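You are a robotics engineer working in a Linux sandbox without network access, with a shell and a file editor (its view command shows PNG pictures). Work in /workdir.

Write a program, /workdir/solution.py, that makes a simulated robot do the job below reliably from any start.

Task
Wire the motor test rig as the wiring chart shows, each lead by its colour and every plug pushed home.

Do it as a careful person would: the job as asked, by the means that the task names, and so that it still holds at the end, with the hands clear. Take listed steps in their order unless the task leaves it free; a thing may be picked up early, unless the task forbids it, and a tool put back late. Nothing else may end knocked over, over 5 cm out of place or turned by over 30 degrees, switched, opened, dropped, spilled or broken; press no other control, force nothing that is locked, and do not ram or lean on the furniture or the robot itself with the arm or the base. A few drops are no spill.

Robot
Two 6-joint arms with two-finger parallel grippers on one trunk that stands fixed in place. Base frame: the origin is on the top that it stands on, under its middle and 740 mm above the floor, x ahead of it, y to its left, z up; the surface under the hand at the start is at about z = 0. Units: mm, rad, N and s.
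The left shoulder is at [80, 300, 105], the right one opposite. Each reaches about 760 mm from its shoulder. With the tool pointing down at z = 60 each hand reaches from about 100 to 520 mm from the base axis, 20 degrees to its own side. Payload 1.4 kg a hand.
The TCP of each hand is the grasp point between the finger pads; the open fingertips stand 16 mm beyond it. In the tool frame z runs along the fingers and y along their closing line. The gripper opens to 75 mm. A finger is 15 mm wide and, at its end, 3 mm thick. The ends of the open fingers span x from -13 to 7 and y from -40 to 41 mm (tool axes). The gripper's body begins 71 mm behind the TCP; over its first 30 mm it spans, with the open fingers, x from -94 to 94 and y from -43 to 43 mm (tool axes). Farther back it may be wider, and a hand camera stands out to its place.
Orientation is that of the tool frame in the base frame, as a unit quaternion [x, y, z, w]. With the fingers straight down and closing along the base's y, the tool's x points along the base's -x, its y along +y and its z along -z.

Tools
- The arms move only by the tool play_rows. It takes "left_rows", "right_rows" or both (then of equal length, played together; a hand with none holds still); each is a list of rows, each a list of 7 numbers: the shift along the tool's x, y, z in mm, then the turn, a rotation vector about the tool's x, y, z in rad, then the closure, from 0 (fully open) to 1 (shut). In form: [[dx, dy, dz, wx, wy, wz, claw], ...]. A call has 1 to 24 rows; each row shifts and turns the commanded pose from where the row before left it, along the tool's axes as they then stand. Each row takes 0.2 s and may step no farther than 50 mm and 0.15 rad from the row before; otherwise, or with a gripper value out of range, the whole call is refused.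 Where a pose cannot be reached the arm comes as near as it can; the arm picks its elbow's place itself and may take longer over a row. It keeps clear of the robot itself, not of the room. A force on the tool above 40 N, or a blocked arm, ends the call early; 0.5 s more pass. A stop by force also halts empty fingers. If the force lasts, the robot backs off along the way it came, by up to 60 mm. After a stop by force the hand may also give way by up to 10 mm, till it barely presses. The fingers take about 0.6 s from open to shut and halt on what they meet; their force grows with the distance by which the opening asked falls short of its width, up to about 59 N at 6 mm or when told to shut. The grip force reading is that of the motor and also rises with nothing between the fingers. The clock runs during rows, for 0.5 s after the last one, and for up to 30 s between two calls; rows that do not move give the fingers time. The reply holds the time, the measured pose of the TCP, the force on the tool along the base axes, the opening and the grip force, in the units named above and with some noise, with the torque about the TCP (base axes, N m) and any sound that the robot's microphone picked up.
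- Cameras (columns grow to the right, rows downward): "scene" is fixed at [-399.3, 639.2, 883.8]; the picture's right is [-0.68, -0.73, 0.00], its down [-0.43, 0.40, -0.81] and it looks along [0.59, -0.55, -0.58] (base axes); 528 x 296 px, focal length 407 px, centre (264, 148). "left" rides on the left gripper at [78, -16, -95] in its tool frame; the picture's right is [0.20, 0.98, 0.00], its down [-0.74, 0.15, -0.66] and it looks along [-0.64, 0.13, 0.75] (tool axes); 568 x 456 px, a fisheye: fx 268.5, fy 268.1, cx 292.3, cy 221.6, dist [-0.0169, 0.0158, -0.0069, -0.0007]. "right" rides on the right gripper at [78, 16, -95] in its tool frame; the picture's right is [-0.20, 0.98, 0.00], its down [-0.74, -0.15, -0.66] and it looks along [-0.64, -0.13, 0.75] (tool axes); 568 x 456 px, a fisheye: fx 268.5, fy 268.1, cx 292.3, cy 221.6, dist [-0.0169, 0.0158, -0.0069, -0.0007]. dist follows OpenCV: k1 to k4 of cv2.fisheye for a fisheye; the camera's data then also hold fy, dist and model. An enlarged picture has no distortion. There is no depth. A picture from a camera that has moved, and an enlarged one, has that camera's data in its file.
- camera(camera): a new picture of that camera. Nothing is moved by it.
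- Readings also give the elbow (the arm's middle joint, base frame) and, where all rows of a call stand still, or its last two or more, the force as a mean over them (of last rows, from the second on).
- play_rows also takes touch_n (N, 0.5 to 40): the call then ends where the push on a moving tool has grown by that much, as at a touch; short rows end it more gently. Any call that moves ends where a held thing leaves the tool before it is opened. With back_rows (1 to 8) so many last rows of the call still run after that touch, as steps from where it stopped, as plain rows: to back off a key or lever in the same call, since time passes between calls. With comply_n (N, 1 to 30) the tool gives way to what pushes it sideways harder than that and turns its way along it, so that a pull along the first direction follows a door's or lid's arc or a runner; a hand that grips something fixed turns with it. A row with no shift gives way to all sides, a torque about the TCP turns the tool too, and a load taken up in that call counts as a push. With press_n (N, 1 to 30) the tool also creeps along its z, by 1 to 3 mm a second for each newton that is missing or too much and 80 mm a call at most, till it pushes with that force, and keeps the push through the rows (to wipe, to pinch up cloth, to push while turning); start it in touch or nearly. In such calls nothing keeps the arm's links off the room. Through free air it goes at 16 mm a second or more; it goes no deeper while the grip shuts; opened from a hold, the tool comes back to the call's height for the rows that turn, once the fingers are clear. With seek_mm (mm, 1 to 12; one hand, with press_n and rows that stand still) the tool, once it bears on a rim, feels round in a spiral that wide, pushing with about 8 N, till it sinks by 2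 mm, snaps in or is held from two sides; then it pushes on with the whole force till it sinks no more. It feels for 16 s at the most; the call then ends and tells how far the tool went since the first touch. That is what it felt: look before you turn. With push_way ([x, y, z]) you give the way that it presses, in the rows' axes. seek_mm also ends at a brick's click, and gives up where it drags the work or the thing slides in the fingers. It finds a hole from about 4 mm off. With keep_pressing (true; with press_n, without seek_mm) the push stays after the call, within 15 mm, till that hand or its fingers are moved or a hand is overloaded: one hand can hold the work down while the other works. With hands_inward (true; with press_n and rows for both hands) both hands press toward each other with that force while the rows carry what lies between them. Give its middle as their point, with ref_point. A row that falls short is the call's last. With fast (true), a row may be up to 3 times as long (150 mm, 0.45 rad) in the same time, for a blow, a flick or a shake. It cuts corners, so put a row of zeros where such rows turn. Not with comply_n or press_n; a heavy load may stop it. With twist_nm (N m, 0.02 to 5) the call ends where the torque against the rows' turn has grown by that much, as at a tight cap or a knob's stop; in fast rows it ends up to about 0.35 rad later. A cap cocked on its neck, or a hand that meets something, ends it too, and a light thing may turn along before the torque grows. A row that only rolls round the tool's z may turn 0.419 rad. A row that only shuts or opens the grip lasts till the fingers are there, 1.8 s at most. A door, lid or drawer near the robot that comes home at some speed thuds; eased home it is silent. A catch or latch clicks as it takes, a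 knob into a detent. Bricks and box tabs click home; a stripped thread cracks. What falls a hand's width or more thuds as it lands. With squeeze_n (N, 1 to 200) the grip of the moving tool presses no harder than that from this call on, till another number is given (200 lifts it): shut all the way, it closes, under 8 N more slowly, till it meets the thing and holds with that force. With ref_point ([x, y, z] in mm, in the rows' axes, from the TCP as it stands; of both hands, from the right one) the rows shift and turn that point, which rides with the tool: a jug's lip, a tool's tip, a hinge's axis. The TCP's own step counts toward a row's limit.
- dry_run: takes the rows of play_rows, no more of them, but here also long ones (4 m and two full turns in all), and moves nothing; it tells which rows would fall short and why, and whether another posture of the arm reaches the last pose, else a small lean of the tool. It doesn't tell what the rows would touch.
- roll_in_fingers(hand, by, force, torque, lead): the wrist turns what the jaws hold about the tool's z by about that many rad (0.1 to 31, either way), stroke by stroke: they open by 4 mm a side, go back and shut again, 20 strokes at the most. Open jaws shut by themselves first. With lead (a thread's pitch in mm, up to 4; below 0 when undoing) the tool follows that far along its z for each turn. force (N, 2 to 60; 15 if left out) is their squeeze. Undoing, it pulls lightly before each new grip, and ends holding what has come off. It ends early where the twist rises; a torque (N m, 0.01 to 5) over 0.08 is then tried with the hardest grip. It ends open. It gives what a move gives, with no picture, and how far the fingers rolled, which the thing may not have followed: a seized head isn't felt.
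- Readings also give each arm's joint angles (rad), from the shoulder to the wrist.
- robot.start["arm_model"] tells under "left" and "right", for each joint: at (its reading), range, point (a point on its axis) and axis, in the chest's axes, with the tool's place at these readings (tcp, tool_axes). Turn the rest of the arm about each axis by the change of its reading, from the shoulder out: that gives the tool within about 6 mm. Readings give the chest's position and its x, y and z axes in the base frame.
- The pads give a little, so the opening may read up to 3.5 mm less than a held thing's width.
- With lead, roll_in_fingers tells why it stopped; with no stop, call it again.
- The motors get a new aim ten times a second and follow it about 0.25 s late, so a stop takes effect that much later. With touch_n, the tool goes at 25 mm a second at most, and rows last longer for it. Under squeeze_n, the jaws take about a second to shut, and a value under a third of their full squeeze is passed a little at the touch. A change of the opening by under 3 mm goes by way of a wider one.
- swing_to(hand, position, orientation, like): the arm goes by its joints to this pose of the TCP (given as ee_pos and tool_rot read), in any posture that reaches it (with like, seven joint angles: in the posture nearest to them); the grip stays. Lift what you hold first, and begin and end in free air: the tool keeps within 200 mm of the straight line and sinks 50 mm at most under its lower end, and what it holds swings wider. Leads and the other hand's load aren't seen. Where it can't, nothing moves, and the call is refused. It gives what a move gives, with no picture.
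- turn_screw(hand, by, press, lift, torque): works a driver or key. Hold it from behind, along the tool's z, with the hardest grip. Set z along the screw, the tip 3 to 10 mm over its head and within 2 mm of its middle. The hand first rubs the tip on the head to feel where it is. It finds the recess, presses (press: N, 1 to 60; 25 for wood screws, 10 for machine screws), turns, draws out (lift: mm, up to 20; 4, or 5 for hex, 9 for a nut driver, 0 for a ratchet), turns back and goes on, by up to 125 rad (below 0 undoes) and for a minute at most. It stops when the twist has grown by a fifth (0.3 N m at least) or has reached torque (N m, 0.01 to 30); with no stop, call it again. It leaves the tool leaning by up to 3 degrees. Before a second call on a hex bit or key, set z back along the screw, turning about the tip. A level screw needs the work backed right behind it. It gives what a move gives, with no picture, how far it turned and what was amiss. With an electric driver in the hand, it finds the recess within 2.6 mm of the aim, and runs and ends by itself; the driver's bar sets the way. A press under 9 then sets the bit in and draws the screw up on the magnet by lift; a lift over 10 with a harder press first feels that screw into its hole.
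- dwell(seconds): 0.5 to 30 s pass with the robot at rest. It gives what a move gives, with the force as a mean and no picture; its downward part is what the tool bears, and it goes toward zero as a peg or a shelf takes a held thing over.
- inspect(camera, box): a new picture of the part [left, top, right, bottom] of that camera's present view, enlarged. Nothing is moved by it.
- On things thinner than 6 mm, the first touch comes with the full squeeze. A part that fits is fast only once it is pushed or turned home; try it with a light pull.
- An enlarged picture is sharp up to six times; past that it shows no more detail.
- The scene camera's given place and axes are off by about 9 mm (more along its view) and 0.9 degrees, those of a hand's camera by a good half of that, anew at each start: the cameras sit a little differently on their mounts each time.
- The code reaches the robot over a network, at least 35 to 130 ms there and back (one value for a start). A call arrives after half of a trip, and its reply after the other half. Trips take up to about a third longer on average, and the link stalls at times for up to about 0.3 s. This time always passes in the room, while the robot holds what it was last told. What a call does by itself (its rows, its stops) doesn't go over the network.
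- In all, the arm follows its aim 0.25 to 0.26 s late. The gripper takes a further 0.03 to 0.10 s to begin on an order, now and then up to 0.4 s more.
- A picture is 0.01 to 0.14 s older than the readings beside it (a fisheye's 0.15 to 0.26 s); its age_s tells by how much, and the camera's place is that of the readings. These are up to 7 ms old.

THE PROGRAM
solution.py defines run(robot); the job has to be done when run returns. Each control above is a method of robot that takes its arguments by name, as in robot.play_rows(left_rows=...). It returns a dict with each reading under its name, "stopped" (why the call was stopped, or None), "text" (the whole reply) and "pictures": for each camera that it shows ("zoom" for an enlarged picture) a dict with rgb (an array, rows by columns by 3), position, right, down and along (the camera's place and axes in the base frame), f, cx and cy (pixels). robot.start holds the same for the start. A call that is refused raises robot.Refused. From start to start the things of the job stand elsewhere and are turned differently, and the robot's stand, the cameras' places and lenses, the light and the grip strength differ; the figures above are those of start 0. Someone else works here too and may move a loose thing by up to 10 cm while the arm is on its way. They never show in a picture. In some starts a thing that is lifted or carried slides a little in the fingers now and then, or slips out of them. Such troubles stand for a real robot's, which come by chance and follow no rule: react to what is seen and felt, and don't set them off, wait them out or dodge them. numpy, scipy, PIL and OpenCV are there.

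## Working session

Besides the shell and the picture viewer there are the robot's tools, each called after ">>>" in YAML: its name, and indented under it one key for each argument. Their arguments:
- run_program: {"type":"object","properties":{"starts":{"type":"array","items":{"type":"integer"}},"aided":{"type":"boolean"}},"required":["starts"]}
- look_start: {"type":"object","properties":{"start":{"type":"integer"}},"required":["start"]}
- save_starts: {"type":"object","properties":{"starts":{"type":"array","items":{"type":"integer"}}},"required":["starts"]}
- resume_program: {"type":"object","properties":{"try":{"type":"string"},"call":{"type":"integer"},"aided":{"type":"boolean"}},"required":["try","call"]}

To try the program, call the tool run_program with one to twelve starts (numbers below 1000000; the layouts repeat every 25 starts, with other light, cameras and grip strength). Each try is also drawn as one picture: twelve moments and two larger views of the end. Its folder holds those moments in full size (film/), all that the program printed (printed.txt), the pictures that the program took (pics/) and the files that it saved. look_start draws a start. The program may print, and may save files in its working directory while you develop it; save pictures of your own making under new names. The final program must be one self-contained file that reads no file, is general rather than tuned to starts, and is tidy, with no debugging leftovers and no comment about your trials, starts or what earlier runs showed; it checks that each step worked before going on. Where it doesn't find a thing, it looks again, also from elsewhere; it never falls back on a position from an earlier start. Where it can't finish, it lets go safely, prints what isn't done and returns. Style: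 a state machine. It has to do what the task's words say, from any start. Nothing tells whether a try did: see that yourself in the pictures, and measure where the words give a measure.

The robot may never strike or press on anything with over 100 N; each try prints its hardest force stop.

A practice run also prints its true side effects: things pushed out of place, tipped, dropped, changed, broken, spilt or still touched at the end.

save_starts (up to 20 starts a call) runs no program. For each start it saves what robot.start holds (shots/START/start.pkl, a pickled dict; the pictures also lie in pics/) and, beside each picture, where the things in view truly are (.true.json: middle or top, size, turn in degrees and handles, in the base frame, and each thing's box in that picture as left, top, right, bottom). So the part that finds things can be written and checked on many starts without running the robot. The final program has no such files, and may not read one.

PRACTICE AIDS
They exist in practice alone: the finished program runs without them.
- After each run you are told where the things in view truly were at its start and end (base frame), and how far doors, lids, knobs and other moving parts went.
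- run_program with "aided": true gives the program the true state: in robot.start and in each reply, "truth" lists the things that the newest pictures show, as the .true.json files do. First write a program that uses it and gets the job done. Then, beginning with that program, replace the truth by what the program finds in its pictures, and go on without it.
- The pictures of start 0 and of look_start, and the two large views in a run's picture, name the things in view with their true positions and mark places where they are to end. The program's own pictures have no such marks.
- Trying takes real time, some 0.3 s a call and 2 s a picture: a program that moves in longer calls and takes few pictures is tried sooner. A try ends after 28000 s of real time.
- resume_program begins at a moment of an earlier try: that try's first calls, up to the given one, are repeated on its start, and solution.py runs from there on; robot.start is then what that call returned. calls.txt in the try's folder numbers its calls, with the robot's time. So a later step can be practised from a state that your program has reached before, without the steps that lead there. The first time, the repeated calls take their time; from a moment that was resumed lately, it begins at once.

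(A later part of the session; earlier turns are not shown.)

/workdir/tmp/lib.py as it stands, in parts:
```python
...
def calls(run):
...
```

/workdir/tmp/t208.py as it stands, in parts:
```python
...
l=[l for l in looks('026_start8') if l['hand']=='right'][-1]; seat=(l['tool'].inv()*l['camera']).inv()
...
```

```bash
cd /workdir; python3 dev/last_sheet.py 030 tmp/b.png; cat dev/last_sheet.py; cat dev/sheet.py; for s in 208 226; do ls runs/030_start$s; cat runs/030_start$s/printed.txt | head -20; ls runs/030_start$s/pics | wc -l; done
```

```text
# the last twelve close-ups of each try: last_sheet.py RUN out.png
import sys,glob,os
from PIL import Image, ImageDraw
runs=sorted(glob.glob(f'/workdir/runs/{sys.argv[1]}_start*'),key=lambda r:int(r.split('start')[1])); S=128; W=Image.new('RGB',(S*12,S*len(runs)))
for i,r in enumerate(runs):
    fs=sorted(glob.glob(r+'/pics/*zoom.png'),key=lambda f:int(os.path.basename(f).split('_')[0]))[-12:]
    for j,f in enumerate(fs):
        im=Image.open(f).convert('RGB').rotate(180); w=im.width; im=im.crop((w//8,0,w*7//8,w*3//4)).resize((S,S),Image.LANCZOS); ImageDraw.Draw(im).text((2,2),r.split('start')[1],fill=(255,255,0)); W.paste(im,(j*S,i*S))
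W.save(sys.argv[2])
# sheet.py run n1 n2 ... | a-b   [-c cols] [-w width] [-k zoom|wide]
import sys,glob,argparse,os
from PIL import Image, ImageDraw
p=argparse.ArgumentParser();p.add_argument('run');p.add_argument('n',nargs='+');p.add_argument('-c',type=int,default=4);p.add_argument('-w',type=int,default=380);p.add_argument('-k',default='');p.add_argument('-o',default='/workdir/tmp/a.png')
p.add_argument('-f',type=int,default=0);p.add_argument('-m',type=int,default=16);p.add_argument('-t',type=float,default=0)
a=p.parse_args()
files=sorted((f for f in glob.glob(f'/workdir/runs/{a.run}/pics/*.png') if not os.path.basename(f).startswith('000')),key=lambda f:int(os.path.basename(f).split('_')[0]))
nums=[int(l.split()[0]) for l in open(f'/workdir/runs/{a.run}/calls.txt') if l.split()[-1] in('camera','inspect')]
fs=dict(zip(nums,files))
if a.n==['over']: a.n=[str(n) for n in sorted({int(l.split()[0]) for l in open(f'/workdir/runs/{a.run}/notes.txt') if ' over ' in l})][a.f:a.f+a.m]
if a.k: fs={n:f for n,f in fs.items() if ('zoom' in f)==(a.k=='zoom')}
sel=[]
for n in a.n:
    if '-' in n: lo,hi=map(int,n.split('-')); sel+=[k for k in sorted(fs) if lo<=k<=hi]
    else: sel.append(max(k for k in fs if k<=int(n)))
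ims=[]
for k in sel:
    im=Image.open(fs[k]).convert('RGB'); im=im if 'scene' in fs[k] else im.rotate(180); im=im.crop((0,int(a.t*im.height),im.width,im.height)) if 'zoom' not in fs[k] else im; im=im.resize((a.w,int(im.height*a.w/im.width)),Image.LANCZOS)
    ImageDraw.Draw(im).text((3,3),f'{k} '+os.path.basename(fs[k]).split('_')[1][:-4],fill=(255,255,0)); ims.append(im)
h=max(i.height for i in ims); W=Image.new('RGB',(a.w*min(a.c,len(ims)),h*((len(ims)+a.c-1)//a.c)))
for k,i in enumerate(ims): W.paste(i,(k%a.c*a.w,k//a.c*h))
W.save(a.o)
calls.txt
film
film.png
pics
printed.txt
solution.py
Not done: the red plug in supply + was not seen to be home.
Not done: the red plug in controller + was not seen to be home.
Not done: the black plug in supply - was not seen to be home.
Not done: the black plug in controller - was not seen to be home.
Not done: the orange plug in tester OUT was not seen to be home.
Not done: the orange plug in controller IN was not seen to be home.
Not done: the yellow plug in controller A was not seen to be home.
Not done: the yellow plug in motor 1 was not seen to be home.
Not done: the blue plug in controller B was not seen to be home.
Not done: the blue plug in motor 3 was not seen to be home.
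Not done: the green plug in controller C was not seen to be home.
Not done: the green lead is not in motor 2.
674
calls.txt
film
film.png
pics
printed.txt
solution.py
Not done: the red plug in supply + was not seen to be home.
Not done: the red plug in controller + was not seen to be home.
Not done: the black plug in supply - was not seen to be home.
Not done: the black plug in controller - was not seen to be home.
Not done: the orange plug in tester OUT was not seen to be home.
Not done: the orange plug in controller IN was not seen to be home.
Not done: the yellow lead is not in controller A.
Not done: the yellow plug in motor 1 was not seen to be home.
Not done: the blue plug in controller B was not seen to be home.
Not done: the blue plug in motor 3 was not seen to be home.
Not done: the green plug in controller C was not seen to be home.
Not done: the green plug in motor 2 was not seen to be home.
996
```

View /workdir/runs/030_start226/film.png

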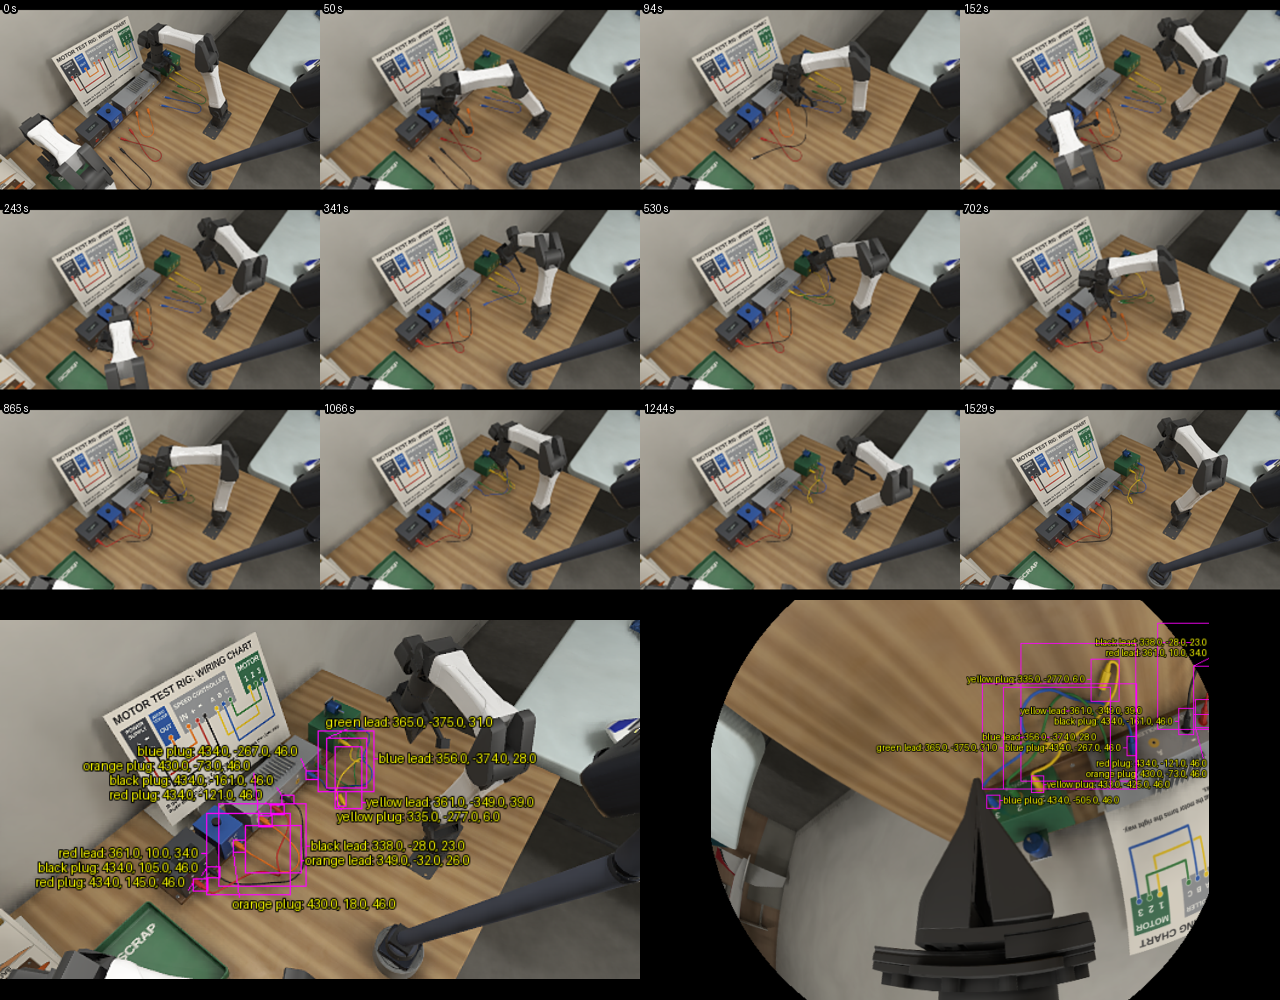

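View /workdir/runs/030_start208/film.png

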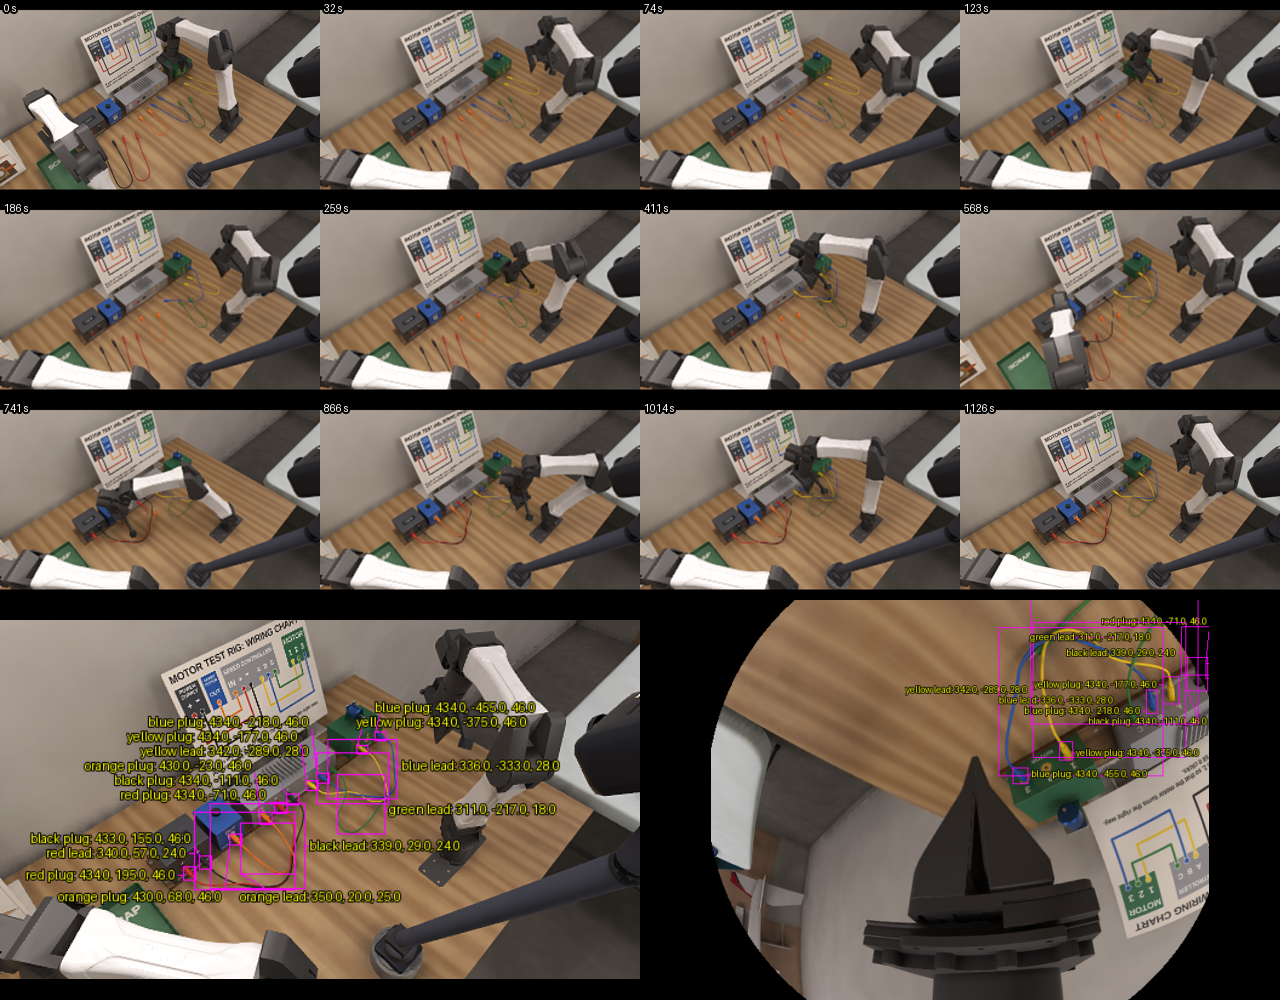

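View /workdir/tmp/b.png

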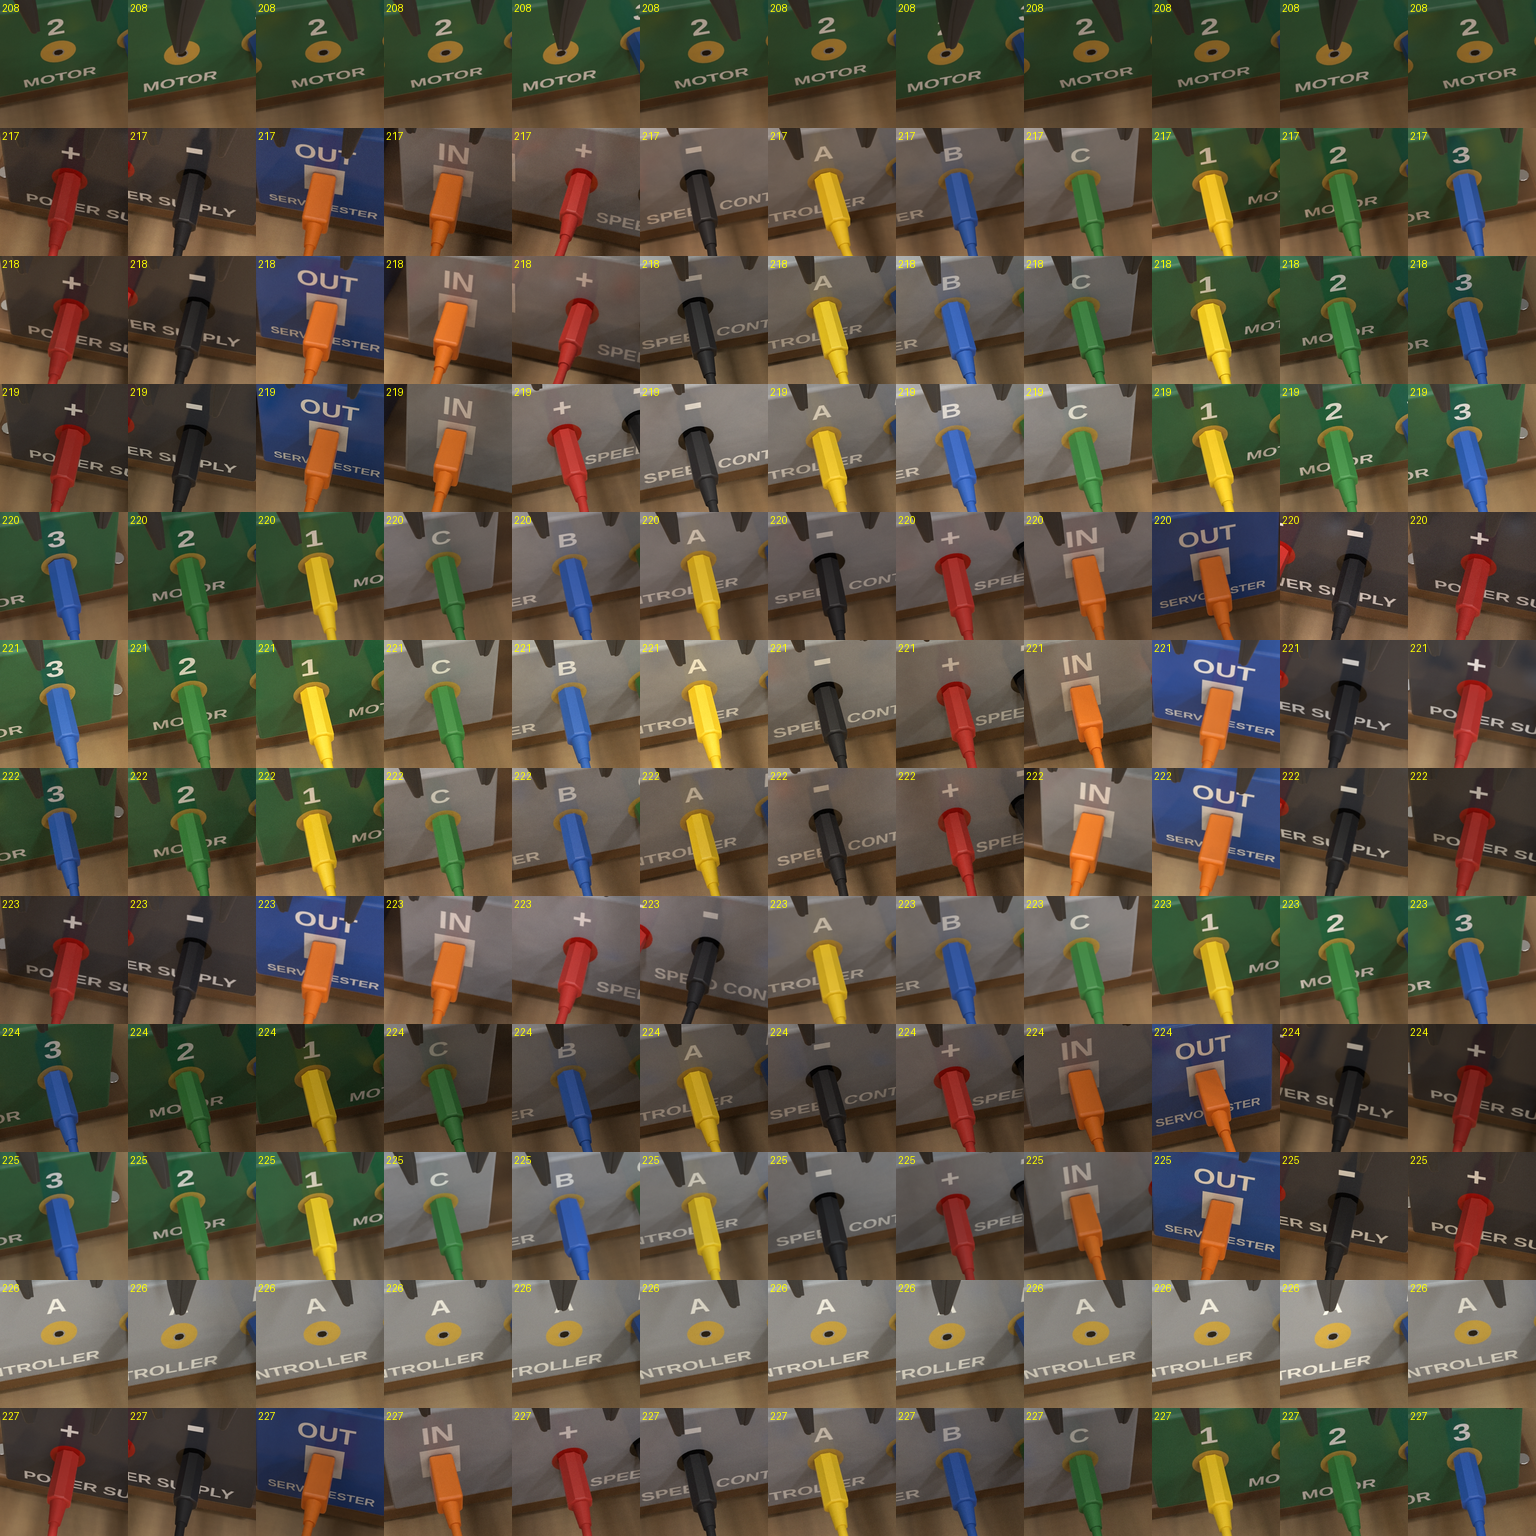

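```bash
cd /workdir; python3 - <<'E'
import re
for s in (226,208):
    L=[l.split() for l in open(f'runs/030_start{s}/calls.txt')]
    print(s, L[-1])
    print(''.join({'camera':'c','inspect':'i','play_rows':'.','swing_to':'S','dry_run':'d','dwell':'w'}.get(l[-1],'?') for l in L[-520:]))
E
python3 dev/sheet.py 030_start226 1168-1188 -c 4 -w 400 -o tmp/a.png; python3 dev/sheet.py 030_start208 826-846 -c 4 -w 400 -o tmp/c.png
```

```text
226 ['1188', '1529.3', 's', 'play_rows']
c.ci...ci......c....c.c.c.c.ci...ci....ci.ci............ci.c.c.c.c.c.ci...ci....ci.ci.ci...........ci.c.c.c.c.c.ci...ci.......c.....c.c.c.c.c.ci..c.c.c.c.ci..c.c.c.c.ci..c.c.c.c.ci..c.c.c.c.ci..c.c.c.c.ci..c.c.c.c.ci..c.c.c.c.ci..c.c.c.c.ci..c.c.c.c.ci..c.c.c.c.ci..c.c.c.c.ci..c.c.c.c.ci..c.c.c.ci.ci.ci.c.c.c.c.c.c.c.c.c.c.ci.ci.ci.c.c.c.c.c.c.c.c.c.c.ci.ci.ci.c.c.c.c.c.c.c.c.c.c.c.ci.ci.ci.c.c.c....c.c.c.c....c.c.c.c.ci.ci.ci.c.c.c.c.c.c.c.c.c.c.ci.ci.ci.c.c.c.c.c.c.c.c.c.c.c.ci.ci.ci.c.c.c....c.c.c.c....c.c.c.c..
208 ['846', '1125.7', 's', 'play_rows']
....c.c.c.c.ci...ci.....ci.ci.ci..........ci.c.c.c.c.ci...ci....ci.ci.............ci.c.c.c.c.ci...ci....ci.ci.ci............ci.c.c.c.c.ci...ci....ci.ci............ci....c.c.c.c.ci...ci....ci.ci.ci...........ci.c.c.c.c.ci...ci....ci.ci.ci.............ci.c.c.c....c.c.c....c.c.c.c.c.c.c.c....c.c.c.c....c.c.c.c.c.c.c.c.c.c.c.c.c.c.c.c.c....c.c.c....c.c.c.c.c.ci...ci.....c.c.c.c.ci.ci.ci.c.c.c.c....c.c.c.c....c.c.c.c.ci.ci.ci.c.c.c.c.c.c.c.c.c.c.ci.ci.ci.c.c.c....c.c.c....c.c.c.c.ci.ci.ci.c.c.c.c....c.c.c.c....c.c.c.c..
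```

```bash
cd /workdir; python3 - <<'E'
for s in (226,208):
    L=[l.split() for l in open(f'runs/030_start{s}/calls.txt')]
    print(s,[int(l[0]) for l in L if l[-1]=='inspect'][-60:])
E
cat src/f_plan.py; cat tmp/t208.py
```

```text
226 [560, 566, 569, 581, 592, 597, 603, 606, 619, 644, 647, 672, 677, 698, 703, 709, 712, 726, 739, 744, 750, 753, 756, 769, 782, 787, 812, 824, 836, 848, 860, 872, 884, 896, 908, 920, 932, 944, 956, 966, 969, 972, 995, 998, 1001, 1024, 1027, 1030, 1055, 1058, 1061, 1092, 1095, 1098, 1121, 1124, 1127, 1152, 1155, 1158]
208 [225, 230, 251, 256, 262, 265, 278, 291, 296, 302, 305, 318, 340, 345, 352, 355, 358, 370, 381, 386, 392, 395, 410, 421, 426, 432, 435, 438, 452, 463, 468, 474, 477, 491, 505, 510, 516, 519, 522, 535, 546, 551, 557, 560, 563, 578, 685, 690, 705, 708, 711, 744, 747, 750, 773, 776, 779, 808, 811, 814]


# ---------------------------------------------------------------- planning

WIRING = {  # the chart: each lead's left and right jack
    "red": ("supply +", "controller +"), "black": ("supply -", "controller -"),
    "orange": ("tester OUT", "controller IN"), "yellow": ("controller A", "motor 1"),
    "blue": ("controller B", "motor 3"), "green": ("controller C", "motor 2"),
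}
LEAD_OF = {jack: colour for colour, jacks in WIRING.items() for jack in jacks}
OTHER_JACK = {jack: other for jacks in WIRING.values() for jack, other in (jacks, jacks[::-1])}
CABLE_LENGTH = dict.fromkeys(WIRING, 430.0) | {"orange": 310.0}
OPENING = 19.0
STUB = 60.0  # how far a seated plug and the stiff start of its cable stand out
STUCK, DETOUR = 12.0, 5.5  # the costs of a plug that lies under a seated one, and of laying one aside
RIG_BLOCKS = [((0, -last, 0), (120, -first, top)) for first, last, top, _ in BOXES] + [
    ((0, -BOARD_ENDS[1], 0), (130, -BOARD_ENDS[0], 13)),  # board
    ((15, -480, 0), (120, -90, 102)),  # knob and cooling fins
    ((15, -615, 0), (40, -605, 119)), ((35, -635, 0), (110, -585, 135)),  # motor and its shaft
    ((110, -700, 0), (200, 50, 400)),  # chart
    ((-200, TRAY_EDGE + 4, 0), (0, 300, 30))]  # tray
HAND_PARTS = hand_parts(OPENING) + hand_parts(0) + [CAMERA_HOUSING]
HAND_POINTS = np.unique(np.vstack([filled(part) for part in HAND_PARTS]).round(1), axis=0)
STANCES = [(abs(pitch - 33) / 10 + abs(wrap(np.radians(2 * yaw))) * 3 + 4 * (abs(yaw) > 90), pitch, yaw)
           for pitch in (33, 39, 22, 6) for yaw in (0, -15, 15, -30, 30, 180)]

Grasp = collections.namedtuple("Grasp", "cost tool on_body to_plug_in")


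class Plug:
    """A loose plug: its pose, the scene that showed it, and its cable as far as that could be followed."""

    def __init__(self, colour, pose, scene):
        self.colour, self.shape, self.pose, self.scene = colour, shape_of(colour), pose, scene
        self.line = scene.trace(colour, pose, CABLE_LENGTH[colour] / 2)

    @property
    def middle(self):
        return self.pose(-20 * X)

    @property
    def off_middle(self):
        """How far to the side of its scene it lies."""
        return abs(self.middle[1] - self.scene.middle)

    def same_as(self, other):
        return np.linalg.norm(self.middle - other.middle) <= (11 if self.scene is other.scene else 20)


def seated_pose(jack, roll=0.0):
    return Pose(jack_point(jack), turn(np.radians(roll) * X))


def staged_pose(arm, held, jack, roll):
    """Where a plug is held, with the hand as upright as the arm allows, to be looked at against the bare table."""
    for pitch, back in ((8, 90), (14, 102), (20, 115), (30, 60)):
        tilt = np.arctan2(held.R[2, 0], -held.R[2, 2]) - np.radians(pitch)
        pose = Pose(jack_point(jack) + (-back, 0, 14), turn(tilt * Y) @ turn(np.radians(roll) * X))
        if arm.reaches(pose.shifted(14 * Z) * held.inv(), margin=0.1):
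            break
    return pose


def grip_at(handle, pitch, yaw, roll=0):
    """The tool's pose with the fingertips just under this place of a lead."""
    hand = Pose(R=turn(np.radians(roll) * turn(handle.heading * Z) @ X))
    hand = hand * hand_pose([0, 0, 0], np.degrees(handle.heading) + yaw, pitch)
    lowest, aside = 0.8 + abs(roll) / 9, 3.5 * np.sin(np.radians(roll)) * turn(handle.heading * Z) @ Y
    return hand.shifted(aside + (*handle.p[:2], max(lowest, handle.p[2] - 4.7)) - hand.R @ (FINGERTIP * (1, 0, 1)))


def between_fingers(held):
    """Where a plug (tool frame) comes to lie as the fingers shut on it."""
    along, across = unit(held.R[:, 0] * (1, 0, 1)), np.sign(held.R[1, 1]) * Y
    return Pose(held.p * (1, 0, 1), np.transpose([along, across, np.cross(along, across)]))


def slips(held):
    """The ways that a plug may have slid and turned in the fingers, as nudges, and how unlikely each is."""
    grip = held.inv()(FINGERTIP * (1, 0, 1) - 4 * Z)
    along, up, angle = np.mgrid[-3:7:3, -7:7.1:0.25, -0.56:0.57:0.0175].reshape(3, -1)
    turns = np.outer(angle, Y)
    shifts = grip - Rotation.from_rotvec(turns).apply(grip) + np.outer(along, X) + np.outer(up, Z)
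    return np.c_[shifts, turns], 0.2 * np.tanh(np.linalg.norm([along / 2, up, angle / 0.06], axis=0) / 9)


def clearance(tool, seated):
    """The least distance from the hand to the rig and to the plugs in these jacks."""
    blocks = RIG_BLOCKS + [(jack_point(jack) - (STUB, 5, 6), jack_point(jack) + (0, 5, 6)) for jack in seated]
    low, high = np.array(blocks).transpose(1, 0, 2)
    points = tool(HAND_POINTS)[:, None]
    return np.linalg.norm(np.maximum(0, np.maximum(low - points, points - high)), axis=2).min()


def surroundings(plug, scene, seated):
    """Points of all the leads but this plug and the start of its cable."""
    own = np.vstack([plug.pose(np.outer(np.arange(-36, 15, 3), X)), plug.line[:12]])
    own = cKDTree(own * (1, 1, 0.6))
    clouds = [cloud[own.query(cloud * (1, 1, 0.6))[0] > 12] if colour in (plug.colour, "black") else cloud
              for colour, cloud in scene.clouds.items()]
    stubs = [jack_point(jack) - np.outer(np.arange(STUB), X) for jack in seated]
    return np.vstack(clouds + stubs)


def hindrance(tool, half, scene, others):
    """How much other leads are in the way of the fingers as they shut on something of this half width."""
    tip, across = tool(FINGERTIP * (1, 0, 1)), tool.R[:, 1]
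    a, b, up = np.meshgrid(np.arange(-4, 9, 2.0), np.arange(half + 2.5, OPENING / 2 + 3, 1.0), (1.5, 6))
    offsets = a[..., None] * np.cross(across, Z) + up[..., None] * Z
    low = sum(scene.taken(tip + offsets + side * b[..., None] * across).max(-1).mean() for side in (-1, 1))
    x, y, z = tool.inv()(others).T
    back = np.interp(-z, (-16, -7, 9, 75), (-3, -11, -24, -67))
    within = (x < 10) & (x > back) & (np.abs(y) < OPENING / 2 + 2) & (z > -45)
    on_top = within & (z < 16) & (others[:, 2] > tip[2] + 8) & (others[:, 2] < tip[2] + 18) & (np.abs(y) < half)
    between = (within & (others[:, 2] >= tip[2] + 18)).sum()
    pinched = min(10, 0.3 * within.sum()) if half < 3 else 0  # fingers that shut on a cable hold all others too
    return 40 * low + min(6, 0.5 * on_top.sum()) + min(2.5, 0.05 * between) + pinched


def way_past(tool, others, seated):
    """The sidestep with which the shut fingertips come down past the cables that hang over a grip."""
    tip = tool(FINGERTIP * (1, 0, 1) - 3 * X)
    over = others[others[:, 2] > tip[2] + 15]
    steps = [a * np.cross(tool.R[:, 1], Z) + b * tool.R[:, 1] for a in (0, -9, 9) for b in (0, -7, 7, -13, 13)]
    steps = [step for step in steps if not step.any() or clearance(tool.shifted(step + 14 * Z), seated) > 0]
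    costs = [0.02 * np.linalg.norm(step) + np.exp(-((over - tip - step)[:, :2] ** 2).sum(1) / 30).sum() for step in steps]
    return steps[np.argmin(costs)]


def way_out(plug, tool, others):
    """How far to draw a gripped plug back, along the table, before nothing lies over its front."""
    x, y, z = plug.pose.inv()(others).T
    over = x[(np.abs(y) < 8) & (z > 6) & (x > (plug.pose.inv() * tool)(FINGERTIP)[0]) & (x < plug.shape.pin + 2)]
    return plug.shape.pin + 6 - np.sort(over)[2] if len(over) > 5 else 0


def way_in(arm, held, jack, seated, room=3.0):
    """How far to roll a plug held like this so that the arm can push it home, or None if it cannot."""
    for roll in (0,) if LEAD_OF[jack] == "orange" else (0, 12, 22, 32):
        home = seated_pose(jack, -arm.side * roll) * held.inv()
        if clearance(home, set(seated) - {jack}) > room and arm.reaches(home, home.shifted(-30 * X), margin=0.07):
            return -arm.side * roll
    return None


def distrust(tool, failed):
    """What speaks against a grasp that is like those with these tool poses, which have failed."""
    offsets = [np.linalg.norm(tool.minus(other).reshape(2, 3), axis=1) for other in failed]
    return sum(4 * np.exp(-(shift / 18) ** 2) * (1 + (angle < 0.15)) for shift, angle in offsets)


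def way_to_grasp(arm, plug, jack, seated, scene, failed, cant):
    """This arm's best grasp on a plug or, failing that, on its cable.

    jack is where it is to go at once, if anywhere.  cant is the hand's roll about the plug, in degrees.
    """
    shape, others, best = plug.shape, surroundings(plug, scene, seated), None
    room = 2 + min(6, 3 * sum(np.linalg.norm(tool.p - plug.middle) < 40 for tool in failed))
    handles = [(0.25 * (back - 6), plug.pose * Pose((back - shape.body) * X), shape.half) for back in (6, 9, 13, 17, 21)]
    handles += [(7 + 0.2 * k, pointing(plug.line[k] - 4 * Z, plug.line[k - 1] - plug.line[k + 1]), 2.2)
                for k in range(1, min(14, len(plug.line) - 1), 2)]

    @functools.cache
    def effort(pitch, yaw, on_body):
        tool = grip_at(handles[0 if on_body else -1][1], pitch, yaw, cant * on_body)
        return arm.effort(tool) if arm.reaches(tool.shifted(50 * Z)) else np.inf

    for cost, handle, half, pitch, yaw in sorted(((a + b, handle, half, pitch, yaw) for a, handle, half in handles
                                                  for b, pitch, yaw in STANCES), key=lambda option: option[0]):
        if best and cost >= best.cost:
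            break
        on_body = half == shape.half
        tool = grip_at(handle, pitch, yaw, cant * on_body)
        cost += hindrance(tool, half, scene, others) + distrust(tool, failed)
        if best and cost >= best.cost or effort(pitch, yaw, on_body) == np.inf \
                or min(clearance(tool.shifted(up * Z), seated) for up in (0, 15, 30, 45)) < room:
            continue
        cost += effort(pitch, yaw, on_body) + 8 * (clearance(tool.shifted(13 * X), ()) < 2)
        held = between_fingers(tool.inv() * plug.pose)
        roll = way_in(arm, held, jack, seated, 6) if jack and on_body and abs(yaw) < 90 else None
        cost += 5 * bool(jack) if roll is None else abs(roll) / 20
        if not best or cost < best.cost:
            best = Grasp(cost, tool, on_body, roll is not None)
    return best


def crossing_signs(starts, ways, line):
    """For straight ways and each piece of a line, seen from above: the sign of their crossing with the way on top, or 0."""
    def cross(p, q):
        return p[..., 0] * q[..., 1] - p[..., 1] * q[..., 0]

    offsets, ways, pieces = line[:-1] - starts[..., None, :], ways[..., None, :], np.diff(line, axis=0)
    area = cross(ways, pieces) + 1e-9
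    s, t = cross(offsets, pieces) / area, cross(offsets, ways) / area
    return np.sign(area) * ((s >= 0) & (s < 1) & (t >= 0) & (t < 1))


def weave(views, lines):
    """The sum of the signs of two leads' crossings, and their number, under the key (upper lead, lower lead)."""
    (first, a), (second, b) = lines.items()
    signs = crossing_signs(a[:-1], np.diff(a, axis=0), b)
    found = {pair: np.zeros(2) for pair in itertools.permutations(lines)}

    def covered(line, k, colour):
        points = np.linspace(line[max(0, k - 1)], line[min(len(line) - 1, k + 2)], 25)
        return sum(view.masks[colour][view.index(points)].sum() for view in views)

    for i, j in np.argwhere(signs):
        if covered(a, i, second) > covered(b, j, first):
            found[second, first] += -signs[i, j], 1
        else:
            found[first, second] += signs[i, j], 1
    return found


def exposure(jacks, grips, doubt=0):
    """From 0 to 1, how far plugs to be gripped at these points are out of the fingers' reach with these jacks taken."""
    aside = np.abs(grips[..., 1:2] + [JACKS[jack][0] for jack in jacks]).min(-1, initial=np.inf)
    near = np.interp(grips[..., 0] + doubt, (-160, -100, -70), (0, 0.2, 1))
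    return near * np.interp(aside, (20 - doubt / 2, 32 + doubt), (1, 0))


def dragged(first, goal, second, length):
    """Roughly where the second plug of a lead comes to lie when the first is taken to goal."""
    way, side = goal - first, np.sign(second - first)[..., 1]
    toward = way[..., 1] * side
    share = np.interp(toward, (-60, 60), (0, 1)) * np.interp(np.abs(second - first)[..., 1], (80, 200), (1, 0.2))
    ahead = share * np.maximum(0, way[..., 0] - 20) - np.interp(toward, (-230, -80), (25, 0))
    drawn = np.maximum(0, np.abs(second - goal)[..., 1] - 0.62 * length)
    return second + ahead[..., None] * X + (side * (share * np.clip(toward / 3, 0, 20) - drawn))[..., None] * Y


class Plan:
    """Weighs the orders in which the leads could be wired, one whole lead after the other.

    grips tells for each open jack where its plug would be gripped.  Those of one lead may be arrays, to weigh many
    layouts at once.  crossed tells how the leads cross, as weave does.
    """

    def __init__(self, grips, seated, crossed):
        self.grips, self.seated, self.crossed = grips, seated, crossed
        self.leads = frozenset(LEAD_OF[jack] for jack in grips)
        self.rest, self.snag = functools.cache(self.rest), functools.cache(self.snag)

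    def end(self, jack):
        """Where the plug for a jack is.  One that was not seen is taken to lie by its fellow."""
        return jack_point(jack) if jack in self.seated else self.grips.get(jack, self.grips.get(OTHER_JACK[jack]))

    def snag(self, first, second):
        """What speaks against wiring one lead while another is still loose.

        The first one's plugs pass over everything, so it comes to lie on the second wherever that leaves its loop
        and was not on top already.  The two end up linked if each then has to lie on top of the other.
        """
        left, right = (jack_point(jack)[1] for jack in WIRING[first])
        ends, jacks = [self.end(jack) for jack in WIRING[second]], [jack_point(jack) for jack in WIRING[second]]

        def before(point):
            return 1.0 * ((right < point[..., 1]) & (point[..., 1] < left))

        now, later = (before(a) * (a[..., 0] > -185) - before(b) * (b[..., 0] > -185) for a, b in (ends, jacks))
        over, count = self.crossed.get((second, first), (0, 0))
        under = now - over
        twists = (np.abs(under) + np.abs(later - under)) * (under != 0) * (under != later)
        apart = max(right - jacks[0][1], jacks[1][1] - left) > 0  # then the cables are too short to stay linked
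        pried = shape_of(first) is BLADE and jacks[0][1] > left and jacks[1][1] < right  # a blade gives way to a light tug
        draped = sum(before(end) * np.interp(end[..., 0], (-220, -175, -130), (0, 2, 0)) for end in ends)
        return (8 * twists if apart or pried else np.maximum(0, 4 * twists - 7)) + 5 * pried + draped + 0.5 * count

    def carry(self, jack, goal):
        """What speaks against taking a jack's plug to goal, and where that leaves the lead's other plug."""
        first, second, length = self.grips[jack], self.end(OTHER_JACK[jack]), CABLE_LENGTH[LEAD_OF[jack]]
        cost = np.linalg.norm(goal - first, axis=-1) / 300
        if OTHER_JACK[jack] not in self.grips:
            return cost + (OTHER_JACK[jack] not in self.seated) * 5, None
        apart = (goal - second)[..., 1] * np.sign(first - second)[..., 1]
        taut = np.maximum(0, np.linalg.norm(goal - second, axis=-1) - 0.72 * length)
        return cost + taut / 15 + np.clip((70 - apart) / 14, 0, 8), dragged(first, goal, second, length)

    def taken(self, leads):
        return self.seated | {jack for jack in self.grips if LEAD_OF[jack] not in leads}

    def after(self, jack, leads):
        """The cost of wiring these leads, from the moment that this jack's plug is in the hand."""
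        cost, second = self.carry(jack, jack_point(jack) - 20 * X)
        if second is not None:
            cost = cost + 0.7 * STUCK * exposure(self.taken(leads) | {jack}, second, 10)
        later = leads - {LEAD_OF[jack]}
        return cost + sum(self.snag(LEAD_OF[jack], colour) for colour in later) + self.rest(later)

    def rest(self, leads):
        """The least cost of wiring these leads, once the others are done."""
        costs = [STUCK * exposure(self.taken(leads), grip) + self.after(jack, leads)
                 for jack, grip in self.grips.items() if LEAD_OF[jack] in leads]
        return functools.reduce(np.minimum, costs) if costs else 0

    def laid_at(self, jack, goals, lines):
        """The cost of laying a jack's plug at each of these points and wiring everything from there."""
        colour, grip, (cost, second) = LEAD_OF[jack], self.grips[jack], self.carry(jack, goals)
        grips = self.grips | {jack: goals} | ({} if second is None else {OTHER_JACK[jack]: second})
        crossed, outward = dict(self.crossed), 1 if jack == WIRING[colour][1] else -1
        for other in self.leads & set(lines) - {colour}:
            signs = outward * crossing_signs(grip, goals - grip, lines[other])
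            over, count = crossed.get((colour, other), (0, 0))
            crossed[colour, other] = over + signs.sum(1), count
            cost = cost + 1.5 * np.abs(signs).sum(1)
        if OTHER_JACK[jack] in self.seated:
            span = np.linalg.norm(goals - jack_point(OTHER_JACK[jack]), axis=1)
            cost = cost + np.maximum(0, span - 0.68 * CABLE_LENGTH[colour]) / 5
        return cost + Plan(grips, self.seated, crossed).rest(self.leads)
exec(open('/workdir/tmp/lib.py').read())
exec(open('/workdir/src/f_plan.py').read())
import glob
run='029_start208'
files=sorted((f for f in glob.glob(f'runs/{run}/pics/*.png') if not os.path.basename(f).startswith('000')),key=lambda f:int(os.path.basename(f).split('_')[0]))
nums=[int(l.split()[0]) for l in open(f'runs/{run}/calls.txt') if l.split()[-1] in('camera','inspect')]; fs=dict(zip(nums,files))
l=[l for l in looks('026_start8') if l['hand']=='right'][-1]; seat=(l['tool'].inv()*l['camera']).inv()
def load(n):
    d=json.load(open(fs[n][:-4]+'.json')); d['rgb']=np.array(Image.open(fs[n]).convert('RGB')); v=View(d); v.rgb=d['rgb']
    v=v.without([seat(x) for x in hand_parts(0)],4.0); return v
corr=None
def place(v):
    global corr
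    g=search_rig(v) if corr is None else None
    if g is None: g=(corr[0] if corr else Pose((-445,-195,0)))*v.as_read
    for sp,re in (([12]*3+[.05]*3,(12,8,5,3)),([4]*3+[.02]*3,(4,2,1.2))):
        nudge,w,d=fit_rig([v],g,np.diag(np.square(sp)),re); g=g.nudged(nudge)
    v.camera=g; v.n=len(d)
    if corr is None: corr=(g*v.as_read.inv(),)
    find_colours(v,table_tint(v)); return v
if __name__=='__main__':
    print([ (n,'r' if 'right' in fs[n] else 'l' if 'left' in fs[n] else 'Z',int(json.load(open(fs[n][:-4]+'.json'))['position'][1])) for n in nums if 590<n<660])
    vs=[place(load(n)) for n in (1134,1132,1136,1138)]; print([(v.n,v.camera.p.round()) for v in vs])
    vs=[vs[1],vs[2],vs[3],vs[0]]; m=vs[0].camera.p[1]
    sc=Scene(vs,(-345,m-300,2),(3,m+300,95)); hits=sc.plugs('green',1)
    print([(round(s,2),p.p.round(),round(np.degrees(p.heading))) for s,p in hits], len(sc.trace('green',seated_pose('controller C'),430)), sc.trace('green',seated_pose('controller C'),430)[-1])
    a,b=draw_scene(sc,-330,[('green',p) for s,p in hits],[sc.trace('green',seated_pose('controller C'),430)],W=380,S=2); Image.fromarray(np.hstack([a,b])).save('tmp/a.png')
```

```bash
cd /workdir; python3 dev/sheet.py 030_start226 782 787 812 944-957 -c 4 -w 400 -o tmp/a.png; python3 dev/sheet.py 030_start208 672-704 -c 4 -w 400 -o tmp/c.png; cat tmp/lib.py
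```

```text
import pickle,time,sys,os,json
from PIL import Image
src=''.join(open(f'/workdir/src/{n}.py').read() for n in ('a_geom','b_rig','c_plug','d_model') if os.path.exists(f'/workdir/src/{n}.py')); exec(src)
np.set_printoptions(suppress=True,linewidth=200,precision=2)
def survey(run):
    log=[l for l in pickle.load(open(f'runs/{run}/log.pkl','rb')) if l[0]=='rig']
    st=pickle.load(open(f"shots/{run.split('start')[1]}/start.pkl",'rb')); M={}; out=[]
    for h in HANDS:
        read=Pose(st[h+'_ee_pos'],Rotation.from_quat(st[h+'_tool_rot']).as_matrix())
        m=M[h]=HandModel(Chain(st['arm_model'][h],st['chest position']),read.inv()*View(st['pictures'][h]).as_read); m.ok=False
        L=[(log[i],log[i+1]) for i in range(0,len(log),2) if log[i][2]==h][::-1]; L[0],L[1]=L[1],L[0]
        for rep in range(2):
          for (t,k,_,r,l),z in L:
            v=View(r['pictures'][h]); q=np.array(l[h+'_joint angles'])[m.chain.joints]; read=v.as_read*m.nominal_seat.inv()
            n=m.follow(v,q,afresh=not m.ok); m.ok=True
            v.tool=m.tool(read,q); v.camera=v.tool*m.seat(); v.n=n; v.hand=h; v.rgb=r['pictures'][h]['rgb']; v.read=read; v.q=q
            v.zoom=View(z[3]['pictures']['zoom']); v.zoom.camera=v.camera; v.zoom.tool=v.tool; v.zoom.rgb=z[3]['pictures']['zoom']['rgb']
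            if rep: out.append(v)
    return M,out
def ray(v,u):
    m=(np.asarray(u,float)-v.centre)/v.focal
    if v.dist is None: return unit(np.r_[m,1])
    d=np.linalg.norm(m); th=d
    for _ in range(6): th=d/np.polyval([*v.dist[::-1],1],th**2)
    return np.r_[m*np.sin(th)/d,np.cos(th)]
def draw_plug(im,v,cam,plug,colour,col=(255,0,255),S=1):
    sh=shape_of(colour); ic=cam.inv()*plug; pts=outline(sh,ic.inv().p)[0]
    for u in v.pixel(ic(np.r_[pts,[[sh.pin,0,0]]])): cv2.circle(im,tuple(int(round(x)) for x in (u+.5)*S-.5),1,col,-1)
def calls(run):
    f=open(f'/workdir/runs/{run}/calls.pkl','rb'); start=pickle.load(f); out=[]
    pics=sorted(p for p in os.listdir(f'/workdir/runs/{run}/pics') if p.endswith('.png') and not p.startswith('000'))
    pics.sort(key=lambda p:int(p.split('_')[0]))
    while True:
        try: c=pickle.load(f)
        except EOFError: break
        if not isinstance(c[2],str):
            for k,p in c[2]['pictures'].items(): p['file']=f'/workdir/runs/{run}/pics/'+pics.pop(0)
        out.append(c)
    return start,out
def pic(p): return dict(p,rgb=np.array(Image.open(p['file']).convert('RGB')))
def load_views(f='tmp/Vall.pkl'):
    Vs=[]
    for d in pickle.load(open(f,'rb')):
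        v=View.__new__(View); v.__dict__=d; z=View.__new__(View); z.__dict__=d['zoom']; v.zoom=z; Vs.append(v)
    return Vs
def looks(run):
    """[(call, View)] with camera poses as the program had them"""
    st,C=calls(run); f=open(f'/workdir/runs/{run}/looks.pkl','rb'); out=[]
    while True:
        try: n,hand,p,R,tp,tR,wood,fit,width,state=pickle.load(f)
        except EOFError: break
        out.append(dict(n=n,hand=hand,camera=Pose(p,R),tool=Pose(tp,tR),wood=wood,fit=fit,width=width,state=state,pic=list(C[n-1][2]['pictures'].values())[0],wide=list(C[n-1-(C[n-1][0]=='inspect')][2]['pictures'].values())[0]))
    return out
def view_of(l,key='pic'):
    p=pic(l[key]); v=View(p); v.rgb=p['rgb']; v.camera=l['camera']; v.tool=l['tool']; v.wood=l['wood']
    seat=(l['tool'].inv()*l['camera']).inv()
    v=v.without([seat(x) for x in hand_parts(l['width'])],2.0 if v.dist is not None else .5); w=l['wood']; find_colours(v,w if w is not None else table_tint(v)); return v
exec(open('/workdir/src/e_arm.py').read())
def mosaic(vs,x0=0,x1=-380,y0=130,y1=-760,res=1.0,z=3):
    xs,ys=np.arange(x0,x1,-res),np.arange(y0,y1,-res); T=np.stack(np.broadcast_arrays(xs[:,None],ys[None],z),-1)
    best=np.zeros(T.shape[:2]); out=np.zeros(T.shape,np.uint8)
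    for v in vs:
        u=v.pixel(v.camera.inv()(T)); w=sample(v.clear,u)*unit(v.camera.p-T)[...,2]; m=w>best; best[m]=w[m]; out[m]=sample(v.rgb,u)[m]
    return out

RGB=dict(red=(255,0,0),orange=(255,140,0),yellow=(255,255,0),green=(0,200,0),blue=(60,100,255),black=(0,0,0))
def draw_scene(sc,y0,plugs=(),lines=(),W=640,S=1.0,photo=True):
    """top view: photo mosaic | cloud, brightness by height"""
    m=mosaic(sc.views,x0=0,x1=-350,y0=y0,y1=y0-W,res=1/S).copy(); im=np.full_like(m,150)
    P=lambda p:(int((y0-p[1])*S),int(-p[0]*S))
    pts=sorted(((p[2],c,p) for c,cl in sc.clouds.items() for p in cl),key=lambda t:t[0])
    for z,c,p in pts:
        k=min(1,max(0,(z-8)/70)); cv2.circle(im,P(p),max(1,int(S)),tuple(float(a*(1-k)+255*k) for a in RGB[c]),-1)
    for c,pl in plugs:
        for t in (m,im): cv2.line(t,P(pl(-26*X)),P(pl.p),(255,0,255),1); cv2.circle(t,P(pl.p),2,(255,255,255),-1)
    for ln in lines: cv2.polylines(im,[np.array([P(p) for p in ln],np.int32)],False,(255,255,255),1)
    return m,im
```

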